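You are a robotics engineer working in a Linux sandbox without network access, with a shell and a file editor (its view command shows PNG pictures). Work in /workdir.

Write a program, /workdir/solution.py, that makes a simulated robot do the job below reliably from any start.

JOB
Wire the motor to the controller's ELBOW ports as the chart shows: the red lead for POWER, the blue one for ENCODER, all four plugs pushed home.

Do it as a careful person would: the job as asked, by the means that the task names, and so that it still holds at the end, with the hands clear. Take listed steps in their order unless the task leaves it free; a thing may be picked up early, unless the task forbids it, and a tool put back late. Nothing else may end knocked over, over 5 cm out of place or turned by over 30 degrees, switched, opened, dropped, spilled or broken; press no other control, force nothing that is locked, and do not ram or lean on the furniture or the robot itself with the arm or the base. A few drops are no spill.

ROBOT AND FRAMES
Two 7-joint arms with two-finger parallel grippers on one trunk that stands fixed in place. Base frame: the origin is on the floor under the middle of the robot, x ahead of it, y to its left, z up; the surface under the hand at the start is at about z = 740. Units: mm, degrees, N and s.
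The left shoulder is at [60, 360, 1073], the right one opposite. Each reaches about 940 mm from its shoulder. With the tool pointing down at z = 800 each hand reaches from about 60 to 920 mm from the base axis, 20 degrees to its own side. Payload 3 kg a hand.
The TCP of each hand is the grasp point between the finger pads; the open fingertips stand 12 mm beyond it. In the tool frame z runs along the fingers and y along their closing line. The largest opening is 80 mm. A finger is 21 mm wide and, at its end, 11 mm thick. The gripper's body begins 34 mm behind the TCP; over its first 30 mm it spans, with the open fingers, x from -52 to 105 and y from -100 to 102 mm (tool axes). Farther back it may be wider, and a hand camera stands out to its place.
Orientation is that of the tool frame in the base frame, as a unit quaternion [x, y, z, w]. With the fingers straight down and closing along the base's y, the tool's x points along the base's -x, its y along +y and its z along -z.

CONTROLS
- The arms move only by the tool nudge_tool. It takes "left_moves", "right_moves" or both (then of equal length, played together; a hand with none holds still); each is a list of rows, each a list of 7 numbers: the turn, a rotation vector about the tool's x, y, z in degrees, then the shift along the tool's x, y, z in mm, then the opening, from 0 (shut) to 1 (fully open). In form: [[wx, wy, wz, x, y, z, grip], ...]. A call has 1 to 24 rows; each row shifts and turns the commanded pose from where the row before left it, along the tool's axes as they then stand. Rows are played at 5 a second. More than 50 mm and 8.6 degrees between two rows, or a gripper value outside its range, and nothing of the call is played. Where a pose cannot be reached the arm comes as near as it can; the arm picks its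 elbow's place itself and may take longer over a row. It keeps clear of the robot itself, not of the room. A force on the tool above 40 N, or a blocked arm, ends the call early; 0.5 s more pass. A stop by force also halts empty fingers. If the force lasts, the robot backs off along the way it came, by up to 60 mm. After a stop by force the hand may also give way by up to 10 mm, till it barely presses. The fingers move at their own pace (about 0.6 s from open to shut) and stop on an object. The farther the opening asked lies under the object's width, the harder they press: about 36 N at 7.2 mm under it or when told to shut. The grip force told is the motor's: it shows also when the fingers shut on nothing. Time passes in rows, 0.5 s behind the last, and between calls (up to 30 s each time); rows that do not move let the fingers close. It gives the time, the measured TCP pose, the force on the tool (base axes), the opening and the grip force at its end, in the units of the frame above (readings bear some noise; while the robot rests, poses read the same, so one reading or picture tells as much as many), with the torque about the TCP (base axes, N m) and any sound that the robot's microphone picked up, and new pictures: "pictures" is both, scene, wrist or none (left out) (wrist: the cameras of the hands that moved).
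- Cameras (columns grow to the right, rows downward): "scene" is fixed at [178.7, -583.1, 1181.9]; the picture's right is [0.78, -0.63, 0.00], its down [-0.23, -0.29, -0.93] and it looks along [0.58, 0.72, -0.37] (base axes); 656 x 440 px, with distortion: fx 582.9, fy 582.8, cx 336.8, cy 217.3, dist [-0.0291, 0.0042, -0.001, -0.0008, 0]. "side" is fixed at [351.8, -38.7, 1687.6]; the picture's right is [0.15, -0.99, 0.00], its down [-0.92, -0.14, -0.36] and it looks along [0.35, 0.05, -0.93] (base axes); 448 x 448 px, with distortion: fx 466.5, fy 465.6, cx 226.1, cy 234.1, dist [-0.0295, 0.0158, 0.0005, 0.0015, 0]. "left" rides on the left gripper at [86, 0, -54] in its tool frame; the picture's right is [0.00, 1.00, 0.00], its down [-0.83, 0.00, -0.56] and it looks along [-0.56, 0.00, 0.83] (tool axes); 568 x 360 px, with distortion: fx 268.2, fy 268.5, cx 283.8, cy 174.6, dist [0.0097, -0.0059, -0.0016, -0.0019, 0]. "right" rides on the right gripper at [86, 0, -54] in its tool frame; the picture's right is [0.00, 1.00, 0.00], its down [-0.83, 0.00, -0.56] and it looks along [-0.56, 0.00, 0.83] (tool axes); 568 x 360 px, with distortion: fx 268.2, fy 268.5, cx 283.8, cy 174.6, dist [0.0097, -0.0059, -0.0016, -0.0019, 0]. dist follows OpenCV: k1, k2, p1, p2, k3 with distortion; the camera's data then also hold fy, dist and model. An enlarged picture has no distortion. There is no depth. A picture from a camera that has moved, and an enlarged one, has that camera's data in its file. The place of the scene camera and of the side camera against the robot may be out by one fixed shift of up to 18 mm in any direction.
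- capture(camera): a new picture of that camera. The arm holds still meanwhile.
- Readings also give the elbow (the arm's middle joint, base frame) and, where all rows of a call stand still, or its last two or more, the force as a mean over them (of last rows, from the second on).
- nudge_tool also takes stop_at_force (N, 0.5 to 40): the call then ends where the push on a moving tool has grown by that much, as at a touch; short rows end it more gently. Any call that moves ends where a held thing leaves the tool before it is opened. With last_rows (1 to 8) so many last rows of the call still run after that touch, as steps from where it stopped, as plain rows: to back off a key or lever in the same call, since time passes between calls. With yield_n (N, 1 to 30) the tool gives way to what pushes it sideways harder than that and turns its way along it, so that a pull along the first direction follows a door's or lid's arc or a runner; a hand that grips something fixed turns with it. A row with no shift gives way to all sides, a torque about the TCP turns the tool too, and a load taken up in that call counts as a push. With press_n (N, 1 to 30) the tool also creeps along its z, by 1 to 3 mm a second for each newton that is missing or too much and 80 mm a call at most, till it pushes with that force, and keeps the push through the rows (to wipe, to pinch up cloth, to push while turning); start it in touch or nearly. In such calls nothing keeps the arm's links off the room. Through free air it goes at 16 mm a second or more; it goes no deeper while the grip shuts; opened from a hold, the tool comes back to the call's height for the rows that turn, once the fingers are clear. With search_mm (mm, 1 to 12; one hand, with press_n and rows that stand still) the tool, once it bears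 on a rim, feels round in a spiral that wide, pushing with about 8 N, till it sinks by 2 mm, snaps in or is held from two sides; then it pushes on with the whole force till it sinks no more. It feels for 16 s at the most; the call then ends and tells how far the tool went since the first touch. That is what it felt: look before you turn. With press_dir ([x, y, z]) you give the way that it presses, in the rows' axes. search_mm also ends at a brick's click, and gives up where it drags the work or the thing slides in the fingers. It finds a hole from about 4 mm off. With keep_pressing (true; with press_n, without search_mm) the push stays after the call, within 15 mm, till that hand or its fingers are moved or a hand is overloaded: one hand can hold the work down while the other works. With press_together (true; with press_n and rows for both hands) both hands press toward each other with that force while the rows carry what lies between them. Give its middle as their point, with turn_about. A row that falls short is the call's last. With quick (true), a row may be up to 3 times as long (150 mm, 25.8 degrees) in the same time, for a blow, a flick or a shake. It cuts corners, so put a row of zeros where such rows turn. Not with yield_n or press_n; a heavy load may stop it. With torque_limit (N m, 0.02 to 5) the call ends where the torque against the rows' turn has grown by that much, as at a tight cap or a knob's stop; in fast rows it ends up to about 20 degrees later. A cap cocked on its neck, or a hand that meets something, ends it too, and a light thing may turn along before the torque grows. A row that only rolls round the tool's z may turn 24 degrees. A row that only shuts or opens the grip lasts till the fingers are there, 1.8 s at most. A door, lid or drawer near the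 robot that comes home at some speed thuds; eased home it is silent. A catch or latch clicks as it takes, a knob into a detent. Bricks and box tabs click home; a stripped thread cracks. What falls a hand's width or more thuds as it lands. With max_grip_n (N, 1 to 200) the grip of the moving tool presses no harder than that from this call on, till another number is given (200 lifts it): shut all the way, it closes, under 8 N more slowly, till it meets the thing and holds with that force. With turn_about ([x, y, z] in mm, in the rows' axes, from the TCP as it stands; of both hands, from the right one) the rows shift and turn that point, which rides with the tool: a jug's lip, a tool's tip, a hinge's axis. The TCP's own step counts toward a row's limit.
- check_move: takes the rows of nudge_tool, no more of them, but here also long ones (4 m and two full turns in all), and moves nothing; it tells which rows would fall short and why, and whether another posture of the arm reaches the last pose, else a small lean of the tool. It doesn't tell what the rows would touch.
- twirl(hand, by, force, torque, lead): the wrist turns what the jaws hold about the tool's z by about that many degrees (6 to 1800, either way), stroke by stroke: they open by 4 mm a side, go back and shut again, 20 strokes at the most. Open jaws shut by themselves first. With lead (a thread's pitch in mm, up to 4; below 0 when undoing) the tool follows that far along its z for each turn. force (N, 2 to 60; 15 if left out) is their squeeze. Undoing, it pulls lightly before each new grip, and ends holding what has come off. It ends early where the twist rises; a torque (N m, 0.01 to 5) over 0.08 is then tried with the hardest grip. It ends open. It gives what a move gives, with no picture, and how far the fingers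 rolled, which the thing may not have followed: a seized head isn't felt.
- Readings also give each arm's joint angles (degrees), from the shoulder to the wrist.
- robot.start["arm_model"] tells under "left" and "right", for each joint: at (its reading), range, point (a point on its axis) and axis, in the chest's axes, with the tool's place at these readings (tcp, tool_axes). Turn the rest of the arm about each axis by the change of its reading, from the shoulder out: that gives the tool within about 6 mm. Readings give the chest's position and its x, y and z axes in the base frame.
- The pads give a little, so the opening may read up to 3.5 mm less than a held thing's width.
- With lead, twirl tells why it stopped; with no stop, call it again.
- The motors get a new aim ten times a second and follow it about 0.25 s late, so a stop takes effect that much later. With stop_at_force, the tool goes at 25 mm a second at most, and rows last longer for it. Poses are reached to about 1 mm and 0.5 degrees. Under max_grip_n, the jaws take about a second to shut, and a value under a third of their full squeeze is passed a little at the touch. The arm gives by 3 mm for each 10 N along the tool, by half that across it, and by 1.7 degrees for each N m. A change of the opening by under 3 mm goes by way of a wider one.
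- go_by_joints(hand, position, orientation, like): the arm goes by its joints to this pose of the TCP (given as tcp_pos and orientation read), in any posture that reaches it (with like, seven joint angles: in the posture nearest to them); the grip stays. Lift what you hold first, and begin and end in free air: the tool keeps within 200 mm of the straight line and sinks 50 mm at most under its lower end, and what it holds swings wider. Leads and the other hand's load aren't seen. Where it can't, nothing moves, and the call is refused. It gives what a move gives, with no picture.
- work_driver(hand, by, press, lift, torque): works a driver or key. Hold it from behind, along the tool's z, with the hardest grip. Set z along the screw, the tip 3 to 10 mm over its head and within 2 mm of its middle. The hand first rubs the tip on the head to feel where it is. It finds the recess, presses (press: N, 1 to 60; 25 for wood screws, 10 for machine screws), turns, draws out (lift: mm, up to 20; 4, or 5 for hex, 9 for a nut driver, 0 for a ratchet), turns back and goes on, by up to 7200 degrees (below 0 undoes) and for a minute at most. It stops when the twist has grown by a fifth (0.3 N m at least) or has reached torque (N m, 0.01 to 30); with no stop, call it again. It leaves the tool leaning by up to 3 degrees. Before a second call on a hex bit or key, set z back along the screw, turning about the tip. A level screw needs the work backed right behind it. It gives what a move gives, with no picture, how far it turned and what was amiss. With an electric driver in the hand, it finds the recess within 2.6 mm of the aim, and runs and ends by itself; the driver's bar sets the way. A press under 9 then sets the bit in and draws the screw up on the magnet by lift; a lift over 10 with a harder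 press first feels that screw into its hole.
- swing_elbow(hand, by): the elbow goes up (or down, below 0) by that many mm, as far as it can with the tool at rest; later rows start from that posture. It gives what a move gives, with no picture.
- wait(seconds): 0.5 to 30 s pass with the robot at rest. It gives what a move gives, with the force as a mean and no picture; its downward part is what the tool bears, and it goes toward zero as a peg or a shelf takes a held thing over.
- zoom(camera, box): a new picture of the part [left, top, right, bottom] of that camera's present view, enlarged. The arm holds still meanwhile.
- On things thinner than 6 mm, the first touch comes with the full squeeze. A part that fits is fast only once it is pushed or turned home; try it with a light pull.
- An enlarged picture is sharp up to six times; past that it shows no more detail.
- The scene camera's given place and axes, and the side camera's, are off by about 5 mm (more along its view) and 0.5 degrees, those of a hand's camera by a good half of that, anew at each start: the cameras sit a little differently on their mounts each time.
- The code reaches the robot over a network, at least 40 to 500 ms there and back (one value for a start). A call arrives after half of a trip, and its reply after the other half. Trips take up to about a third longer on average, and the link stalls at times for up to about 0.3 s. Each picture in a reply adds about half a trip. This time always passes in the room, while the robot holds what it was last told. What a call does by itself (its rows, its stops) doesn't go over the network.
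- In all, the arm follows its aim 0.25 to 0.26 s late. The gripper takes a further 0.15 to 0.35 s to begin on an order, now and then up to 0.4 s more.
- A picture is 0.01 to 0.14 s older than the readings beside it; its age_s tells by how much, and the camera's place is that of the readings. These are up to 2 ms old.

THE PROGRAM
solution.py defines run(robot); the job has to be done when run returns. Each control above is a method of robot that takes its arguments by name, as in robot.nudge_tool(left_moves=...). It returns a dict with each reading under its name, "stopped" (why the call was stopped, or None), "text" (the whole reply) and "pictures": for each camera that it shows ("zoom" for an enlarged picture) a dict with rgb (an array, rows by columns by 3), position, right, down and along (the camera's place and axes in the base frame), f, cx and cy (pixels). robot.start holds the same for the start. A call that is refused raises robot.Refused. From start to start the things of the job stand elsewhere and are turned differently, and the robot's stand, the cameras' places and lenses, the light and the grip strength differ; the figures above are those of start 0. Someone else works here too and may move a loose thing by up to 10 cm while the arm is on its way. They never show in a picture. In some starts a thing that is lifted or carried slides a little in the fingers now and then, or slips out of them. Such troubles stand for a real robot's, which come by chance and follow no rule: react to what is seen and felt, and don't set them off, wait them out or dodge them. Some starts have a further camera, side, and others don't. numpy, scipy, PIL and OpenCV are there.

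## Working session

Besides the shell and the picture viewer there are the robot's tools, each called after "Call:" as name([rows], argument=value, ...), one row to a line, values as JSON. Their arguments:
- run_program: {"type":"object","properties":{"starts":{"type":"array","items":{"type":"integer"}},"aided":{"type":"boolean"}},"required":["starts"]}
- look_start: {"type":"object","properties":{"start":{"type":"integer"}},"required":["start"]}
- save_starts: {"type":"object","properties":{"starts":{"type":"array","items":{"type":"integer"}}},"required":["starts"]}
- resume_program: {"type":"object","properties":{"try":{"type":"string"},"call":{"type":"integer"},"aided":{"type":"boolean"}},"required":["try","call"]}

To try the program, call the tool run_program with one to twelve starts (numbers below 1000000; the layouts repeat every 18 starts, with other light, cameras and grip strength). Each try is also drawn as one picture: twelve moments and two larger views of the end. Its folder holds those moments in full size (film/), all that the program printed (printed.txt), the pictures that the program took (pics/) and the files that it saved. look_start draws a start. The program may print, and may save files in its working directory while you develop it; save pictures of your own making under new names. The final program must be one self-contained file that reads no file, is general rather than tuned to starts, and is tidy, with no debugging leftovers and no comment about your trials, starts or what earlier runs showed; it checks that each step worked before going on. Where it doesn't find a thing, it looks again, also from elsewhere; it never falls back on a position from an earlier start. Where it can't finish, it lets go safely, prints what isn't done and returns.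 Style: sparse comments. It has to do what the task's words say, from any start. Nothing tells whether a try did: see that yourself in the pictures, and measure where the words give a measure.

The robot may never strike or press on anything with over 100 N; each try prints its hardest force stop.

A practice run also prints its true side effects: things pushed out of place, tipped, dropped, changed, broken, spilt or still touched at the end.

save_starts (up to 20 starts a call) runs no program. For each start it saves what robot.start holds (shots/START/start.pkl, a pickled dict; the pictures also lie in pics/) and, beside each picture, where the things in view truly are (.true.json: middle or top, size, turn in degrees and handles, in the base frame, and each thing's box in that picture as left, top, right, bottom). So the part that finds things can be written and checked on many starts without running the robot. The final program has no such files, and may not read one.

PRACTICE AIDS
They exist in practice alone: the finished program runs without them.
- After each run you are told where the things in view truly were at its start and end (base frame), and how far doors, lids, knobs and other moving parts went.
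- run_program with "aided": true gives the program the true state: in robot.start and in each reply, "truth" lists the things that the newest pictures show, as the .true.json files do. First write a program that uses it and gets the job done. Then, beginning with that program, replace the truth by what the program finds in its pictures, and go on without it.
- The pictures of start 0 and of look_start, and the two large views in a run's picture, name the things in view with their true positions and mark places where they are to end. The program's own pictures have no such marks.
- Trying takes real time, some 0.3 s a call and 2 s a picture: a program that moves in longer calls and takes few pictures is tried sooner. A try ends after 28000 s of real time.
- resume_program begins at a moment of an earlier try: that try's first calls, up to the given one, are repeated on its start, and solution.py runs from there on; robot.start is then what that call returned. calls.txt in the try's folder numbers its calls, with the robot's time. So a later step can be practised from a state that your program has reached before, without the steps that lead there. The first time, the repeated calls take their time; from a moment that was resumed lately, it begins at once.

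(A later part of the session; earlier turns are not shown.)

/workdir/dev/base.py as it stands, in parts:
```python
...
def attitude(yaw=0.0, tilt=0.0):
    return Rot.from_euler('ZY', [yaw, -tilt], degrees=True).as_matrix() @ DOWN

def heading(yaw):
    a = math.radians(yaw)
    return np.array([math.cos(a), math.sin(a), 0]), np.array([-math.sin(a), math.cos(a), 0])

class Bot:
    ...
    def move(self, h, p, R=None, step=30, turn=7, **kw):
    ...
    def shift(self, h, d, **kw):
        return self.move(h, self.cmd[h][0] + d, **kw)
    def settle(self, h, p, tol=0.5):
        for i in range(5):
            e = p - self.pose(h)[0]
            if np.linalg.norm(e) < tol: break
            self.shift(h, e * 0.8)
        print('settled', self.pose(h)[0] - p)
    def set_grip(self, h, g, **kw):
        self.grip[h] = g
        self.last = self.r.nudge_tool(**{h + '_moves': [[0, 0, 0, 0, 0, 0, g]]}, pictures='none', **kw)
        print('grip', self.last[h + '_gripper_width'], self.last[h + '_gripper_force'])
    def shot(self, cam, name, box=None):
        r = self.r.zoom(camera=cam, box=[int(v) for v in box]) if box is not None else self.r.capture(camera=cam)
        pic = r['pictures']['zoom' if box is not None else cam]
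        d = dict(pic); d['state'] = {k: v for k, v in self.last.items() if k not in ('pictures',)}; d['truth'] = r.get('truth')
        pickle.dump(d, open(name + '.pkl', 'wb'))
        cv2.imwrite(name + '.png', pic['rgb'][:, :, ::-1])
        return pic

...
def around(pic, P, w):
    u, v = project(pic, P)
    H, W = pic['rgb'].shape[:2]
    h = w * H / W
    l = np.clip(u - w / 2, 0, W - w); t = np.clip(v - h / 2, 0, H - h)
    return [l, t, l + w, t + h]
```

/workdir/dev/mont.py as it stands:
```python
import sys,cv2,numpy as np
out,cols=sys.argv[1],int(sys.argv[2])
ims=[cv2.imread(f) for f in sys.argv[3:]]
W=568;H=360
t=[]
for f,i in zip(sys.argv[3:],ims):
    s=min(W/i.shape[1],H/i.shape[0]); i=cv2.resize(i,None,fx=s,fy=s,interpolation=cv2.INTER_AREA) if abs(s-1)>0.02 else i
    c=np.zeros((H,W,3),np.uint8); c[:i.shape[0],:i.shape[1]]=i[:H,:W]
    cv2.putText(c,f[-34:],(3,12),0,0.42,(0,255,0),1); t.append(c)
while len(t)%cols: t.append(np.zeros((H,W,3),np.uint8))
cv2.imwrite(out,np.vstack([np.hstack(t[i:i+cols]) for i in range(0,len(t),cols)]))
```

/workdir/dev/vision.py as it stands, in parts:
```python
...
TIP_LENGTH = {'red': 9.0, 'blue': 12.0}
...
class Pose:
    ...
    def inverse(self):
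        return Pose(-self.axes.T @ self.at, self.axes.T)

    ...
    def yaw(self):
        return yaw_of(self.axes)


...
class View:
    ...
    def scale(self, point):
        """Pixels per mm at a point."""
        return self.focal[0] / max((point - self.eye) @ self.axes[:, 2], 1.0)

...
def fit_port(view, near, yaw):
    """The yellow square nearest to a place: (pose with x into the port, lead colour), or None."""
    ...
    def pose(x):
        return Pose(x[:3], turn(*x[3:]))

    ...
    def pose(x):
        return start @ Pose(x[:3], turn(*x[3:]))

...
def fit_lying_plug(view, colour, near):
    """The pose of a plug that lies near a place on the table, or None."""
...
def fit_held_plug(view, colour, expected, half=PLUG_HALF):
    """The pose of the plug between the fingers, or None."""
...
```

View /workdir/runs/007_start3/film.png

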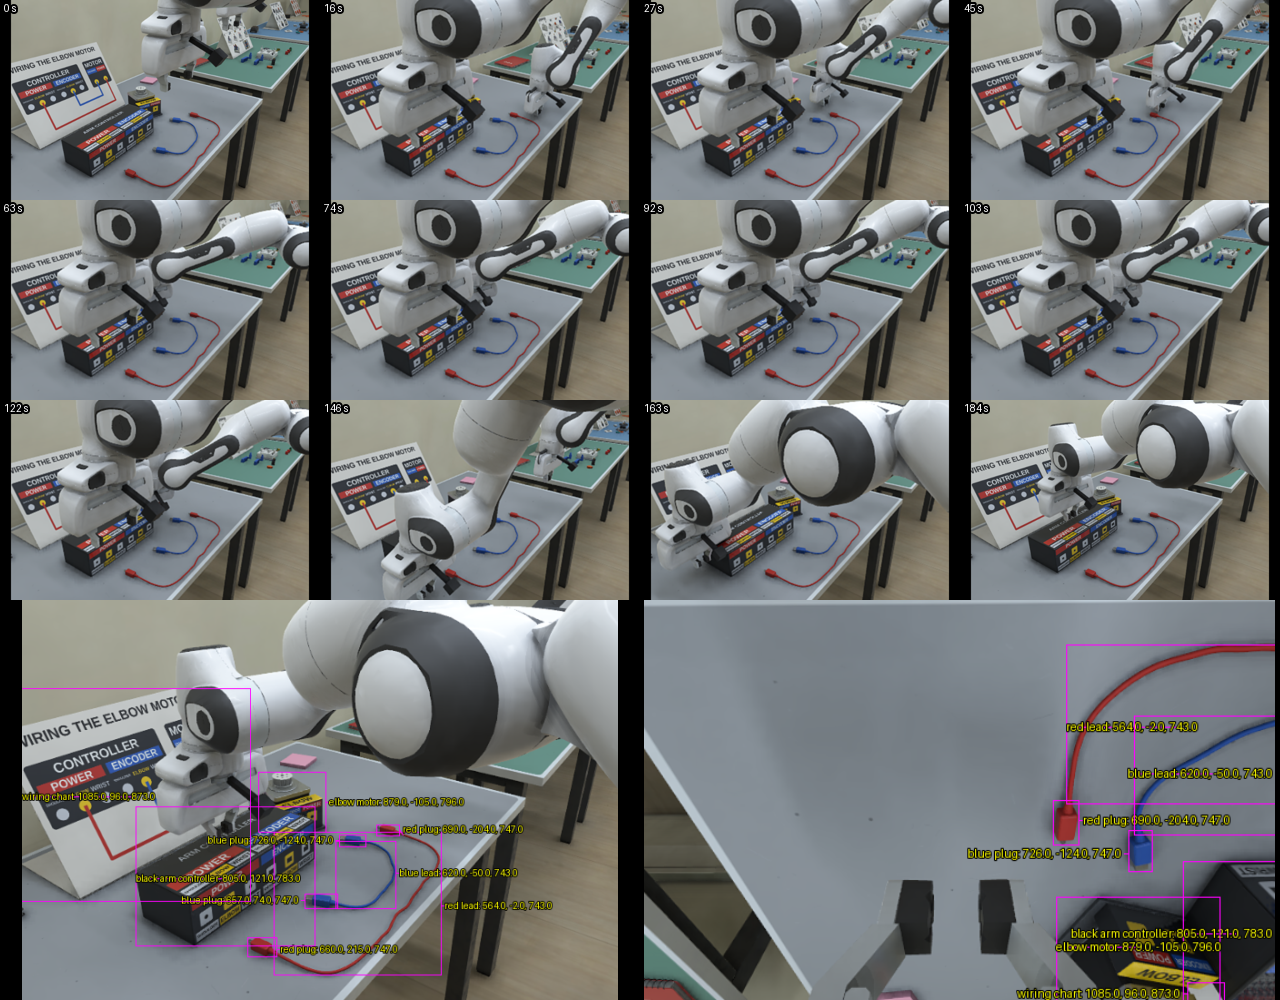

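```bash
cd /workdir; cat > dev/e6.py <<'EOF'

import builtins
def print(*a):
    with open('log.txt', 'a') as f: builtins.print(*a, file=f)
P_ = builtins.print
def tool(b, h): return Pose(*b.pose(h))
def zoom(b, h, name, P, mm):
    pic = b.r.capture(camera=h)['pictures'][h]
    w = max(95, mm * View(pic).scale(P))
    return View(b.shot(h, name, around(pic, P, w)))
def plug_in(b, h, colour, near, pnear, yaw, tag, tilt=0, gz=755.0, side=45, off=(0, 0)):
    b.grip[h] = 0.4
    b.move(h, np.r_[b.pose(h)[0][:2], 900], attitude())
    b.move(h, np.r_[near[:2], 900], attitude(yaw[0], tilt))
    b.move(h, near + [0, 0, 55])
    plug = fit_lying_plug(zoom(b, h, tag + '0', near, 90), colour, near)[0]
    f, l = heading(plug.yaw)
    T = np.r_[(plug.at - 4 * f)[:2], gz]
    b.move(h, T + [0, 0, 15], attitude(plug.yaw, tilt), step=10)
    b.move(h, T + [0, 0, 2], step=4); b.settle(h, T)
    b.set_grip(h, 0)
    held = tool(b, h).inverse() @ plug
    def look(name):
        r = fit_held_plug(zoom(b, h, name, (tool(b, h) @ held).at, 55), colour, tool(b, h) @ held)
        q = tool(b, h).inverse() @ r[0]; R0 = attitude(0, tilt)
        P_(name, R0 @ q.at, Rot.from_matrix(R0 @ q.axes).as_euler('ZYX', degrees=True), round(r[1], 2), b.last[h + '_gripper_width'])
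        return q
    held = look(tag + '1')
    b.shift(h, [0, 0, 35], step=10)
    f, l = heading(yaw[1])
    b.move(h, pnear - 60 * f + side * l + [0, 0, gz - 747], attitude(yaw[1], tilt), step=15)
    held = look(tag + '2')
    port, c = fit_port(zoom(b, h, tag + '3', pnear, 60), pnear, yaw[1])
    P_('port', port.at, port.yaw, c)
    R = attitude(yaw[1], tilt)
    T = port.at - (15 + TIP_LENGTH[colour]) * f - R @ held.at + off[0] * l + [0, 0, off[1]]
    b.move(h, T - 15 * f, R, step=10)
    b.move(h, T - 3 * f, R, step=5); b.settle(h, T - 3 * f, 0.4)
    out = []
    for i in range(30):
        d = b.pose(h)[0] - T
        b.shift(h, f - (0.4 * ((d @ l) * l + [0, 0, d[2]]) if d @ f < 1 else 0))
        F = np.array(b.last[h + '_ft_force']); d = b.pose(h)[0] - T
        out.append(f'{d @ f:.1f},{d @ l:.1f},{d[2]:.1f}:{F @ f:.0f},{F @ l:.0f},{F[2]:.0f}' + ''.join(x for x in b.last['text'].split('\n') if 'ound' in x or 'lick' in x))
        if F @ f < -22: break
    P_(' | '.join(out))
    look(tag + '4')
    out = []
    for i in range(12):
        b.shift(h, -f)
        F = np.array(b.last[h + '_ft_force']); d = b.pose(h)[0] - T
        out.append(f'{d @ f:.1f}:{F @ f:.0f}')
        if F @ f > 3: break
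    P_('pull', ' | '.join(out))
    b.shift(h, 3 * f)
    b.set_grip(h, 0.35)
    b.shift(h, [0, 0, 40], step=10)
    zoom(b, h, tag + '5', port.at - 15 * f, 90)
    b.shift(h, [0, 0, 80])

def run(robot):
    b = Bot(robot)
    b.move('right', [520, -350, 1000], attitude())
    f, l = heading(1)
    plug_in(b, 'left', 'blue', np.array([642, 113, 747.]), np.array([833, 160, 780.]) - 60 * f - 72 * l, (13, 1), 'a')
    b.move('left', [520, 350, 1000], attitude())
    plug_in(b, 'right', 'red', np.array([740, -228, 747.]), np.array([845, -111, 780.]) - 60 * f - 25 * l, (13, 1), 'b', side=-45)
    M = np.array([845, -111, 852.])
    b.grip['right'] = 1
    b.move('right', M + [60, 0, 110], attitude(1, -20)); zoom(b, 'right', 'm0', M - [0, 0, 30], 260)
    b.move('right', M + [10, -70, 60], attitude(61, 20)); zoom(b, 'right', 'm1', M - [0, 0, 50], 260)
EOF
cat dev/vision.py dev/base.py dev/e6.py > solution.py
```

```text
(no output)
```

Call:
run_program(starts=[1], aided=true)

```text
start 1: the program crashed; ended at 22 s after 22 calls; force stops 0; side effects: wr encoder lead a is still touched; picture: runs/008_start1/film.png
truly, at the start (base frame, mm): red lead middle [585.0, -48.0, 743.0]; red plug middle [647.0, 182.0, 747.0], turned -77.0 degrees; red plug middle [740.0, -228.0, 747.0], turned -77.0 degrees; blue lead middle [593.0, -7.0, 743.0]; blue plug middle [642.0, 113.0, 747.0], turned -77.0 degrees; blue plug middle [690.0, -91.0, 747.0], turned -77.0 degrees; elbow motor middle [845.0, -111.0, 796.0], turned -89.0 degrees; black arm controller middle [833.0, 160.0, 783.0], turned -89.0 degrees
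truly, at the end (base frame, mm): red lead middle [585.0, -48.0, 743.0]; red plug middle [647.0, 182.0, 747.0], turned -77.0 degrees; red plug middle [740.0, -228.0, 747.0], turned -77.0 degrees; blue lead middle [632.0, 26.0, 756.0]; blue plug middle [715.0, 132.0, 781.0], turned -88.0 degrees; blue plug middle [691.0, -91.0, 747.0], turned -97.0 degrees; black arm controller middle [833.0, 160.0, 783.0], turned -89.0 degrees; elbow motor middle [845.0, -111.0, 796.0], turned -89.0 degrees; wiring chart middle [1048.0, 29.0, 873.0], turned -82.0 degrees
a1 [  3.69   1.82 -13.99] [-0.05 -0.55 -0.19] 0.63 14.7
a2 [  4.03   2.27 -14.74] [ 0.07 -1.64 -0.17] 0.7 14.7
Traceback (most recent call last):
  File "solution.py", line 425, in run
    plug_in(b, 'left', 'blue', np.array([642, 113, 747.]), np.array([833, 160, 780.]) - 60 * f - 72 * l, (13, 1), 'a')
    ~~~~~~~^^^^^^^^^^^^^^^^^^^^^^^^^^^^^^^^^^^^^^^^^^^^^^^^^^^^^^^^^^^^^^^^^^^^^^^^^^^^^^^^^^^^^^^^^^^^^^^^^^^^^^^^^^^
  File "solution.py", line 393, in plug_in
    port, c = fit_port(zoom(b, h, tag + '3', pnear, 60), pnear, yaw[1])
    ^^^^^^^
TypeError: cannot unpack non-iterable NoneType object
```

```bash
cd /workdir/runs/008_start1; tail -8 log.txt | cut -c1-120; python3 ../../dev/mont.py ../../v/m.png 3 a1.png a2.png a3.png
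```

```text
13.0 left to [639.7 115.  754.8] err [-0.4  0.2 -0.2] [0.1  0.13 0.18] F [-0.4, -0.4, -0.4] 31.8 []
13.8 left to [640.2 114.4 755.1] err [0.6 0.5 0.5] [0.1  0.13 0.18] F [0.7, 0.5, 0.3] 31.8 []
14.5 left to [639.6 114.  754.6] err [ 0.3  0.3 -0.1] [0.1  0.13 0.18] F [0.7, -1.0, -0.7] 31.8 []
15.3 left to [639.7 114.1 755. ] err [0.1 0.3 0.5] [0.1  0.13 0.18] F [-0.1, 0.2, 0.7] 31.8 []
settled [-0.22 -0.03  0.5 ]
grip 14.7 32.2
19.3 left to [639.7 114.1 790. ] err [ 1.1 -0.4  0.5] [0.1  0.13 0.18] F [0.0, -0.3, -0.9] 14.7 []
21.1 left to [713.5 130.9 788. ] err [0.9 1.  0.7] [-0.34 -0.12  0.15] F [0.0, -0.8, 0.6] 14.7 []
```

View /workdir/v/m.png

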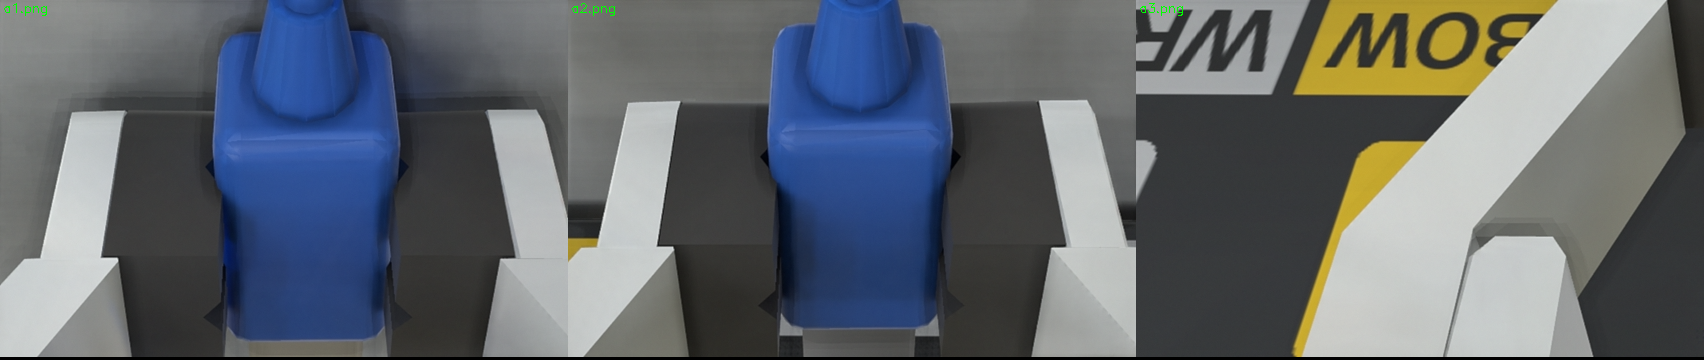

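```bash
cd /workdir; sed -i 's/side=45/side=85/; s/side=-45/side=-85/; s/tilt=0, gz=755.0/tilt=12, gz=755.5/' dev/e6.py; sed -i "s/    b.move(h, T - 15 \* f, R, step=10)/    b.move(h, T - 25 * f, R, step=10); b.settle(h, T - 25 * f); look(tag + '6')/" dev/e6.py; cat dev/vision.py dev/base.py dev/e6.py > solution.py
```

```text
(no output)
```

Call:
run_program(starts=[1], aided=true)

```text
start 1: the program ran to its end; ended at 133 s after 149 calls; force stops 1, the hardest at 40 N; side effects: none; picture: runs/009_start1/film.png
truly, at the start (base frame, mm): red lead middle [585.0, -48.0, 743.0]; red plug middle [647.0, 182.0, 747.0], turned -77.0 degrees; red plug middle [740.0, -228.0, 747.0], turned -77.0 degrees; blue lead middle [593.0, -7.0, 743.0]; blue plug middle [642.0, 113.0, 747.0], turned -77.0 degrees; blue plug middle [690.0, -91.0, 747.0], turned -77.0 degrees; elbow motor middle [845.0, -111.0, 796.0], turned -89.0 degrees; black arm controller middle [833.0, 160.0, 783.0], turned -89.0 degrees
truly, at the end (base frame, mm): red lead middle [575.0, -5.0, 749.0]; red plug middle [647.0, 183.0, 747.0], turned -85.0 degrees; red plug middle [770.0, -137.0, 780.0], turned -89.0 degrees; blue lead middle [651.0, 1.0, 757.0]; blue plug middle [765.0, 80.0, 781.0], turned -91.0 degrees; blue plug middle [693.0, -86.0, 747.0], turned -78.0 degrees; elbow motor middle [845.0, -111.0, 796.0], turned -89.0 degrees; wiring chart middle [1048.0, 29.0, 873.0], turned -82.0 degrees; black arm controller middle [839.0, 158.0, 783.0], turned -86.0 degrees; sticky notes middle [1090.0, -410.0, 745.0], turned -78.0 degrees
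a1 [  2.03   1.98 -13.47] [-0.11 -1.16  0.15] 0.68 15.1
a2 [  3.45   2.06 -13.66] [-0.32 -2.09  0.27] 0.67 15.1
port [777.98  86.55 775.52] 0.6589154196689452 blue
a6 [  2.29   1.83 -13.81] [-0.59 -1.18  0.29] 0.74 15.1
-2.6,0.3,0.0:1,0,-0 | -1.1,-0.3,-0.1:-1,-0,1 | 0.4,0.2,0.3:1,-1,-0 | 1.6,-0.3,-0.3:0,0,0 | 1.7,-0.3,-0.1:1,-0,-0 | 2.8,0.3,-0.7:-1,1,-3 | 3.3,-0.2,-0.6:-5,4,-4 | 3.7,-0.3,-1.0:-9,5,-2 | 5.6,-0.6,-0.4:-6,3,-4 | 5.7,-0.6,-0.4:-8,3,-3 | 6.7,-1.0,-0.4:-10,2,-3 | 7.1,-1.4,-0.3:-10,2,-3 | 8.0,-1.3,0.1:-10,3,-2 | 9.9,-1.8,0.2:-9,1,-3 | 10.8,-1.7,0.6:-12,1,1 | 12.1,-2.4,1.1:-10,1,0 | 12.2,-2.4,1.0:-12,2,-1 | 13.5,-2.8,1.4:-10,-0,0 | 14.7,-2.8,1.4:-12,1,0 | 14.7,-2.8,1.4:-11,0,-1 | 14.9,-2.7,1.3:-14,0,2 | 16.9,-3.4,2.0:-11,-1,1 | 17.0,-3.4,2.0:-15,0,2 | 18.1,-4.1,2.3:-1,0,-1 | 18.1,-4.1,2.3:-4,-0,-2 | 18.1,-4.1,2.3:-8,3,2 | 18.1,-4.1,2.3:-8,3,2 | 18.1,-4.1,2.3:-11,1,2 | 18.6,-4.3,2.1:-15,2,3 | 18.8,-4.3,2.1:-13,2,1
a4 [  0.35   2.   -17.32] [-0.15 24.63  0.22] 0.53 15.1
pull 18.8:-14 | 18.9:-8 | 18.9:-7 | 18.9:-6 | 18.8:1 | 18.8:4
b1 [ 2.65 -0.19 -9.99] [-0.32 -1.39  0.3 ] 0.67 15.4
b2 [ 2.53 -1.04 -9.92] [-0.54 -1.49  0.26] 0.76 15.4
port [ 784.91 -137.56  777.15] 2.642120342939688 red
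b6 [  3.08  -0.94 -10.1 ] [-0.63 -0.76  0.23] 0.74 15.4
-1.6,0.0,0.9:-1,-1,0 | -0.9,0.4,-0.5:-1,-0,0 | 0.4,-0.4,-0.4:-1,-1,1 | 0.4,-0.3,-0.3:-2,-2,-0 | 1.2,-0.6,-0.5:-3,-2,-1 | 2.0,-0.5,-0.3:-3,-2,-1 | 3.2,-0.4,-0.5:-5,-3,1 | 3.6,-0.4,-0.3:-9,-3,1 | 4.6,-0.6,-0.3:-10,-5,2 | 4.8,-0.6,-0.3:-11,-5,2 | 5.9,-0.4,-0.4:-9,-3,1 | 6.7,-0.4,-0.3:-9,-5,0 | 8.0,-0.6,-0.4:-9,-4,2 | 8.5,-0.6,-0.4:-8,-3,1 | 8.8,-0.6,-0.3:-14,-4,2 | 8.9,-0.6,-0.3:-17,-6,2 | 8.9,-0.6,-0.3:-20,-5,4 | 8.9,-0.6,-0.3:-23,-6,5
b4 [  0.94  -0.36 -15.27] [-0.34 34.81  0.27] 0.48 15.4
pull 8.9:-20 | 8.9:-17 | 8.9:-13 | 8.9:-10 | 8.9:-7 | 8.9:-2 | 8.8:2 | 8.8:6
```

```bash
cd /workdir/runs/009_start1; grep -n -B2 -A1 stopped log.txt | cut -c1-170; python3 ../../dev/mont.py ../../v/m.png 3 a6.png a4.png a5.png b6.png b4.png b5.png m0.png m1.png b3.png
```

```text
48-50.2 left to [767.1  84.1 788.5] err [-2.6 -3.2  2.7] [-0.25 -0.4  -0.8 ] F [-11.1, -1.6, 0.6] 15.1 []
49-51.0 left to [768.1  84.1 788.5] err [-3.5 -3.2  2.7] [-0.36 -0.41 -0.81] F [-14.6, -0.1, 2.1] 15.1 []
50:stopped stopped in row 1 (left hand): the force on the tool passed its limit at 40 N (the readings are from after the stop); the commanded pose is now the measured one
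51-52.1 left to [769.1  84.2 788.5] err [-3.4 -4.   3. ] [-0.73 -0.29 -0.62] F [-1.2, 0.2, -1.2] 15.1 []
```

View /workdir/v/m.png

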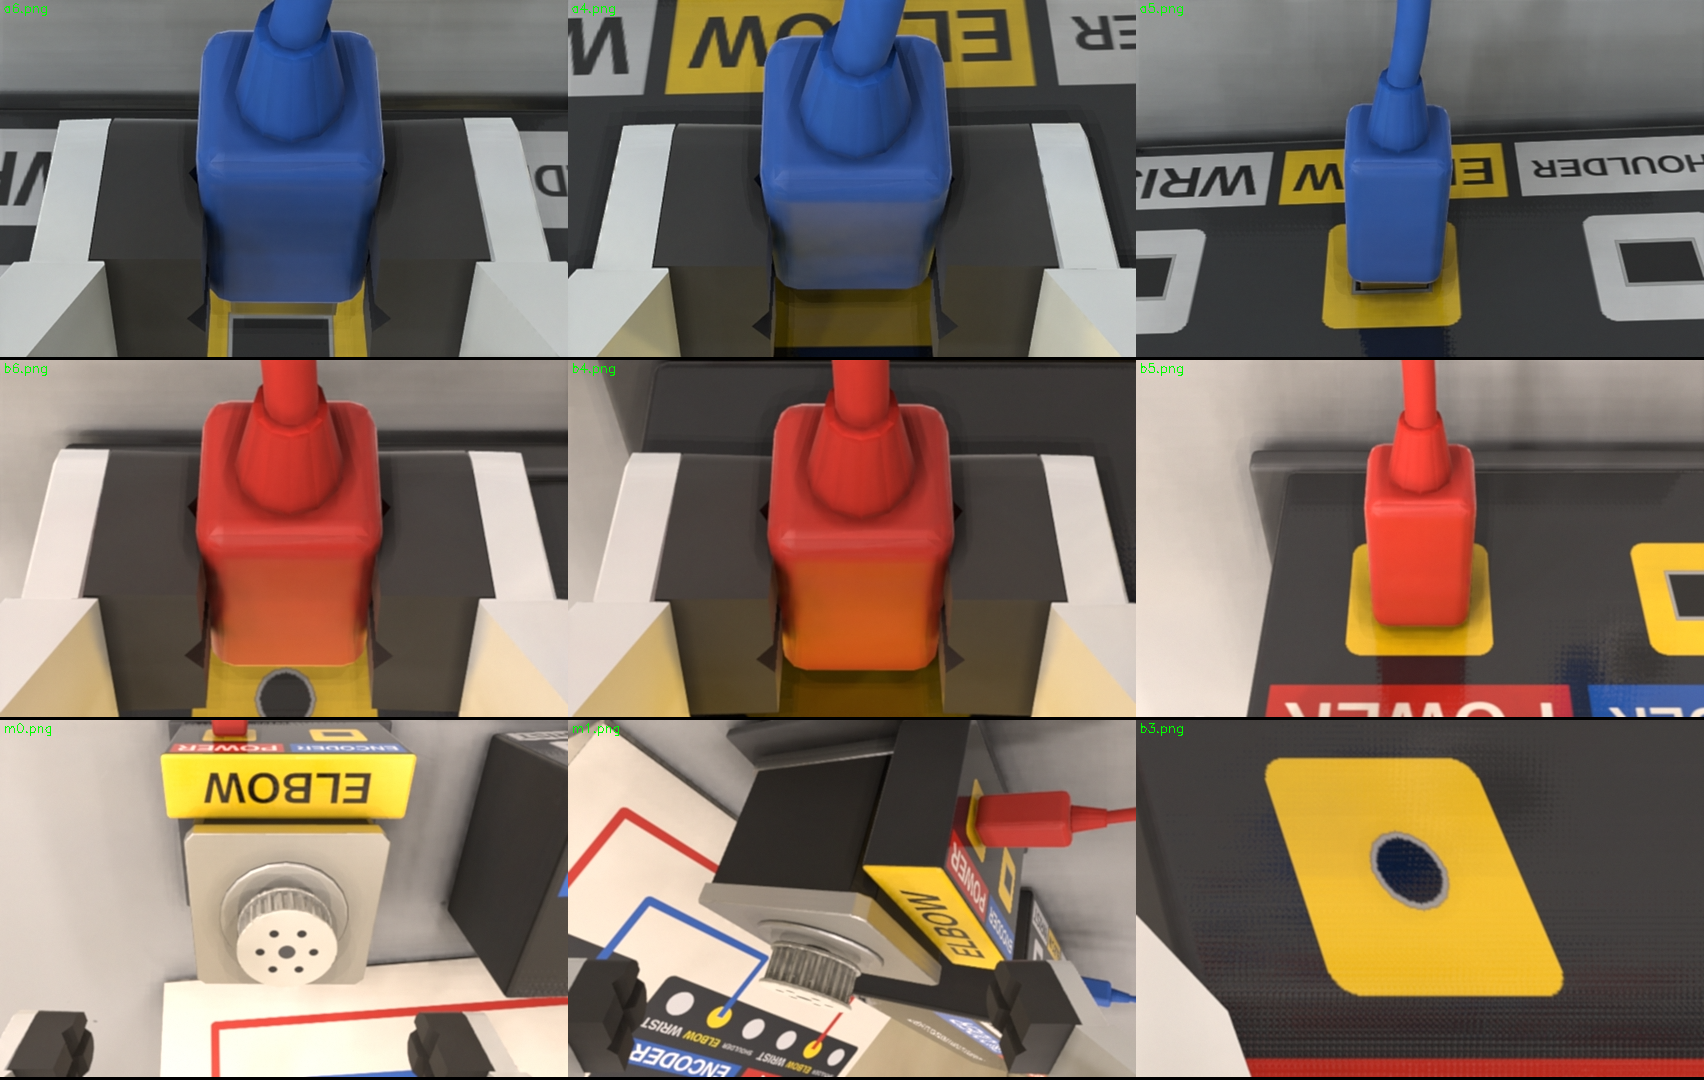

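```bash
cd /workdir; cat > dev/e7.py <<'EOF'

import builtins
def print(*a):
    with open('log.txt', 'a') as f: builtins.print(*a, file=f)
P_ = builtins.print
def run(robot):
    b = Bot(robot)
    b.move('right', [520, -350, 1000], attitude())
    h = 'left'
    f, l = heading(1)
    C = np.array([833, 160, 0.]); Z = np.array([0, 0, 1.])
    b.grip[h] = 0.19
    b.move(h, C - 120 * f + 900 * Z, attitude(1))
    for tilt, zs in ((0, (812, 803, 798, 793, 788, 780, 770)), (12, (788,)), (20, (788,))):
        for z in zs:
            b.move(h, C - 105 * f + z * Z, attitude(1, tilt), step=15); b.settle(h, C - 105 * f + z * Z)
            b.shift(h, 42 * f, stop_at_force=2.5, step=1.8)
            p = b.pose(h)[0]
            P_('front', tilt, round(p[2], 1), 'gap', round(-60 - (p - C) @ f, 1))
            b.shift(h, -15 * f)
    b.move(h, C - 120 * f + 900 * Z, attitude(1))
    for sgn, yaw in ((1, 1),):
        for z in (812, 803, 800, 797, 794, 791, 788, 780):
            b.move(h, C + 275 * l + max(z, b.pose(h)[0][2]) * Z, attitude(yaw))
            b.move(h, C + 275 * l + z * Z, step=15); b.settle(h, C + 275 * l + z * Z)
            for k in range(2):
                r = b.shift(h, -55 * l, stop_at_force=2.5, step=2.4)
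                if r['stopped']: break
            p = b.pose(h)[0]
            P_('side', round(p[2], 1), 'gap', round((p - C) @ l - 150, 1))
            b.shift(h, 15 * l)
    b.shift(h, 120 * Z)
    b.move(h, C - 120 * f + 900 * Z, attitude(1))
    b.grip[h] = 0
    def slide(h, p, d, n):
        b.move(h, p + 60 * Z, step=15); b.move(h, p, step=15)
        b.shift(h, 25 * d, stop_at_force=2.5, step=1.5)
        p = b.pose(h)[0]; out = []
        for i in range(n):
            r = b.shift(h, 1.5 * d)
            out.append(f"{(b.pose(h)[0] - p) @ d:.1f}:{-np.array(r[h + '_ft_force']) @ d:.0f}" + ('S' if r['stopped'] else ''))
        P_('slide', ' '.join(out))
        b.shift(h, -25 * d); b.shift(h, 80 * Z)
    slide(h, C - 85 * f - 72 * l + 810 * Z, f, 9)
    b.move(h, [520, 350, 1000], attitude())
    h = 'right'
    M = np.array([845, -111, 0.])
    b.grip[h] = 0.9
    b.move(h, M + 15 * f + 950 * Z, attitude(1)); b.move(h, M + 15 * f + 880 * Z); b.settle(h, M + 15 * f + 870 * Z)
    pic = b.shot(h, 'm0'); b.shot(h, 'm1', around(pic, M + 15 * f + 850 * Z, 300))
    b.shift(h, -35 * Z, stop_at_force=2.5, step=1.5); P_('motor top touch', b.pose(h)[0])
    b.shift(h, 3 * Z)
    b.set_grip(h, 0); P_(b.last[h + '_gripper_width'], b.last[h + '_ft_force'], b.pose(h)[0])
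    p = b.pose(h)[0]; out = []
    for i in range(9):
        r = b.shift(h, 2 * Z)
        out.append(f"{(b.pose(h)[0] - p)[2]:.1f}:{r[h + '_ft_force'][2]:.0f}" + ('S' if r['stopped'] else ''))
    P_('lift', ' '.join(out), r[h + '_wrist_torque'])
    b.move(h, p, step=2)
    b.set_grip(h, 0.9)
    b.shift(h, 60 * Z)
    b.grip[h] = 0
    b.move(h, M - 85 * f + 900 * Z)
    slide(h, M - 85 * f - 25 * l + 795 * Z, f, 12)
EOF
cat dev/base.py dev/e7.py > solution.py
```

```text
(no output)
```

Call:
run_program(starts=[1], aided=true)

```text
start 1: the program ran to its end; ended at 250 s after 185 calls; force stops 3, the hardest at 40 N; side effects: none; picture: runs/010_start1/film.png
truly, at the start (base frame, mm): red lead middle [585.0, -48.0, 743.0]; red plug middle [647.0, 182.0, 747.0], turned -77.0 degrees; red plug middle [740.0, -228.0, 747.0], turned -77.0 degrees; blue lead middle [593.0, -7.0, 743.0]; blue plug middle [642.0, 113.0, 747.0], turned -77.0 degrees; blue plug middle [690.0, -91.0, 747.0], turned -77.0 degrees; elbow motor middle [845.0, -111.0, 796.0], turned -89.0 degrees; black arm controller middle [833.0, 160.0, 783.0], turned -89.0 degrees
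truly, at the end (base frame, mm): red lead middle [585.0, -48.0, 743.0]; red plug middle [647.0, 182.0, 747.0], turned -77.0 degrees; red plug middle [740.0, -228.0, 747.0], turned -77.0 degrees; blue lead middle [593.0, -7.0, 743.0]; blue plug middle [642.0, 113.0, 747.0], turned -77.0 degrees; blue plug middle [690.0, -91.0, 747.0], turned -77.0 degrees; elbow motor middle [852.0, -121.0, 796.0], turned -87.0 degrees; black arm controller middle [841.0, 158.0, 783.0], turned -86.0 degrees
front 0 812.6 gap 11.7
front 0 803.2 gap 11.9
front 0 798.9 gap 22.9
front 0 793.6 gap 33.4
front 0 787.7 gap 39.7
front 0 781.1 gap 44.2
front 0 770.8 gap 46.7
front 12 788.1 gap 23.5
front 20 787.2 gap 16.1
side 811.9 gap 29.4
side 803.4 gap 59.8
side 800.1 gap 75.4
side 795.9 gap 83.4
side 795.4 gap 83.4
side 791.7 gap 99.5
side 788.1 gap 99.7
side 780.5 gap 99.9
slide 0.1:5 0.1:12 0.2:14 1.8:16 2.6:18 3.8:18 4.7:18 8.6:12 8.7:16
motor top touch [ 834.1 -129.   843.7]
0.0 [-13.9, 6.9, 1.7] [ 831.3 -123.4  846. ]
lift 1.0:-1 1.4:-4 6.0:0 6.8:-2 8.2:-1 13.0:0 13.6:1 15.2:-2 17.2:-1 [-0.01, 0.07, 0.03]
slide 1.7:-1 3.0:-0 4.1:0 6.2:0 7.4:0 9.6:0 11.0:-1 12.7:0 14.2:0 15.8:-0 17.0:-0 18.5:0
```

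```bash
cd /workdir/runs/010_start1; grep -n "right to\|40 N" log.txt | cut -c1-150 | sed -n '2,18p;26,34p'; python3 ../../dev/mont.py ../../v/m.png 3 m0.png m1.png film/10*.png
```

```text
48:stopped stopped in row 1 (left hand): the force on the tool passed its limit at 40 N (the readings are from after the stop); the commanded pose is 
60:stopped stopped in row 1 (left hand): the force on the tool passed its limit at 40 N (the readings are from after the stop); the commanded pose is 
64:stopped stopped in row 1 (left hand): the force on the tool passed its limit at 40 N (the readings are from after the stop); the commanded pose is 
179:187.4 right to [ 860.  -110.7  950. ] err [-30.5 -23.9   4.4] [ 0.11  0.   -0.08] F [0.3, 0.3, 0.0] 72.0 []
180:188.8 right to [ 860.  -110.7  880. ] err [-32.3 -25.6   3. ] [ 0.11  0.23 -0.2 ] F [0.7, 0.2, 0.3] 72.0 []
181:189.7 right to [885.8 -90.3 869.6] err [-52.3 -40.   10.6] [ 0.11  0.12 -0.2 ] F [0.3, 1.0, 0.9] 72.0 []
182:190.5 right to [907.  -74.6 861.4] err [-73.1 -55.2  19.3] [ 0.12 -0.11 -0.2 ] F [-0.2, -0.4, -0.6] 72.0 []
183:191.3 right to [927.9 -59.4 852.9] err [-94.  -70.5  28. ] [ 0.12 -0.11 -0.2 ] F [0.3, -0.2, -0.7] 72.0 []
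184:192.1 right to [948.8 -44.1 844.2] err [-115.1  -84.7   35.5] [ 0.11  0.   -0.2 ] F [0.6, -1.0, -0.1] 72.0 []
185:192.8 right to [969.8 -29.6 836.4] err [-136.1  -99.3   43.4] [ 0.11  0.   -0.2 ] F [-0.5, 0.0, -0.3] 72.0 []
187:198.6 right to [969.8 -29.6 801.4] err [-135.7  -99.4   42.3] [ 0.23 -0.23 -0.2 ] F [-0.4, 0.3, -0.3] 72.0 []
188:199.4 right to [969.8 -29.6 804.4] err [-136.1  -99.3   42.6] [ 0.12 -0.11 -0.2 ] F [0.2, 0.4, -0.7] 72.0 []
190:201.6 right to [969.8 -29.6 806.4] err [-138.8  -96.7   40.6] [-0.    0.23  0.26] F [-7.3, 3.9, -0.8] 0.0 []
191:202.3 right to [969.8 -29.6 808.4] err [-138.8  -96.9   39. ] [-0.    0.23  0.15] F [-7.1, 3.3, -3.6] 0.0 []
192:203.2 right to [969.8 -29.6 810.4] err [-136.9  -99.3   41.6] [0.   0.   0.03] F [-7.4, -1.0, 0.4] 0.0 []
193:204.0 right to [969.8 -29.6 812.4] err [-137.1  -99.2   40.4] [-0.    0.11  0.03] F [-3.4, -0.8, -2.1] 0.0 []
194:204.8 right to [969.8 -29.6 814.4] err [-137.   -99.2   39.8] [-0.    0.11  0.03] F [-3.2, -0.6, -1.3] 0.0 []
203:233.2 right to [ 760.4 -137.5  855. ] err [-132.1 -101.4   44.1] [ 0.12 -0.34  0.03] F [0.5, -1.2, -0.4] 0.1 []
204:234.6 right to [ 760.4 -137.5  795. ] err [-132.3 -100.2   44. ] [ 0.12 -0.34  0.03] F [-0.1, -0.8, -0.8] 0.1 []
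205:238.6 right to [ 785.4 -137.   795. ] err [-131.8 -101.7   43.6] [ 0.12 -0.34  0.03] F [0.3, 0.2, 0.0] 0.1 []
206:239.4 right to [ 786.9 -137.   795. ] err [-131.6 -100.8   43.8] [ 0.12 -0.34  0.03] F [0.8, 0.3, 0.2] 0.1 []
207:240.2 right to [ 788.4 -137.   795. ] err [-131.8 -101.    44. ] [ 0.12 -0.34  0.03] F [0.2, -0.6, -0.8] 0.1 []
208:240.9 right to [ 789.9 -137.   795. ] err [-132.2 -100.7   43.9] [ 0.12 -0.34  0.03] F [0.0, -0.4, 0.5] 0.1 []
209:241.7 right to [ 791.4 -136.9  795. ] err [-131.6 -100.8   43.7] [ 0.12 -0.34  0.03] F [-0.1, -1.4, -0.2] 0.1 []
210:242.5 right to [ 792.9 -136.9  795. ] err [-131.9 -101.3   43.6] [ 0.12 -0.34  0.03] F [-0.1, -0.5, 0.6] 0.1 []
211:243.3 right to [ 794.4 -136.9  795. ] err [-131.2 -101.2   43.1] [ 0.12 -0.34  0.03] F [-0.2, -0.1, -0.4] 0.1 []
```

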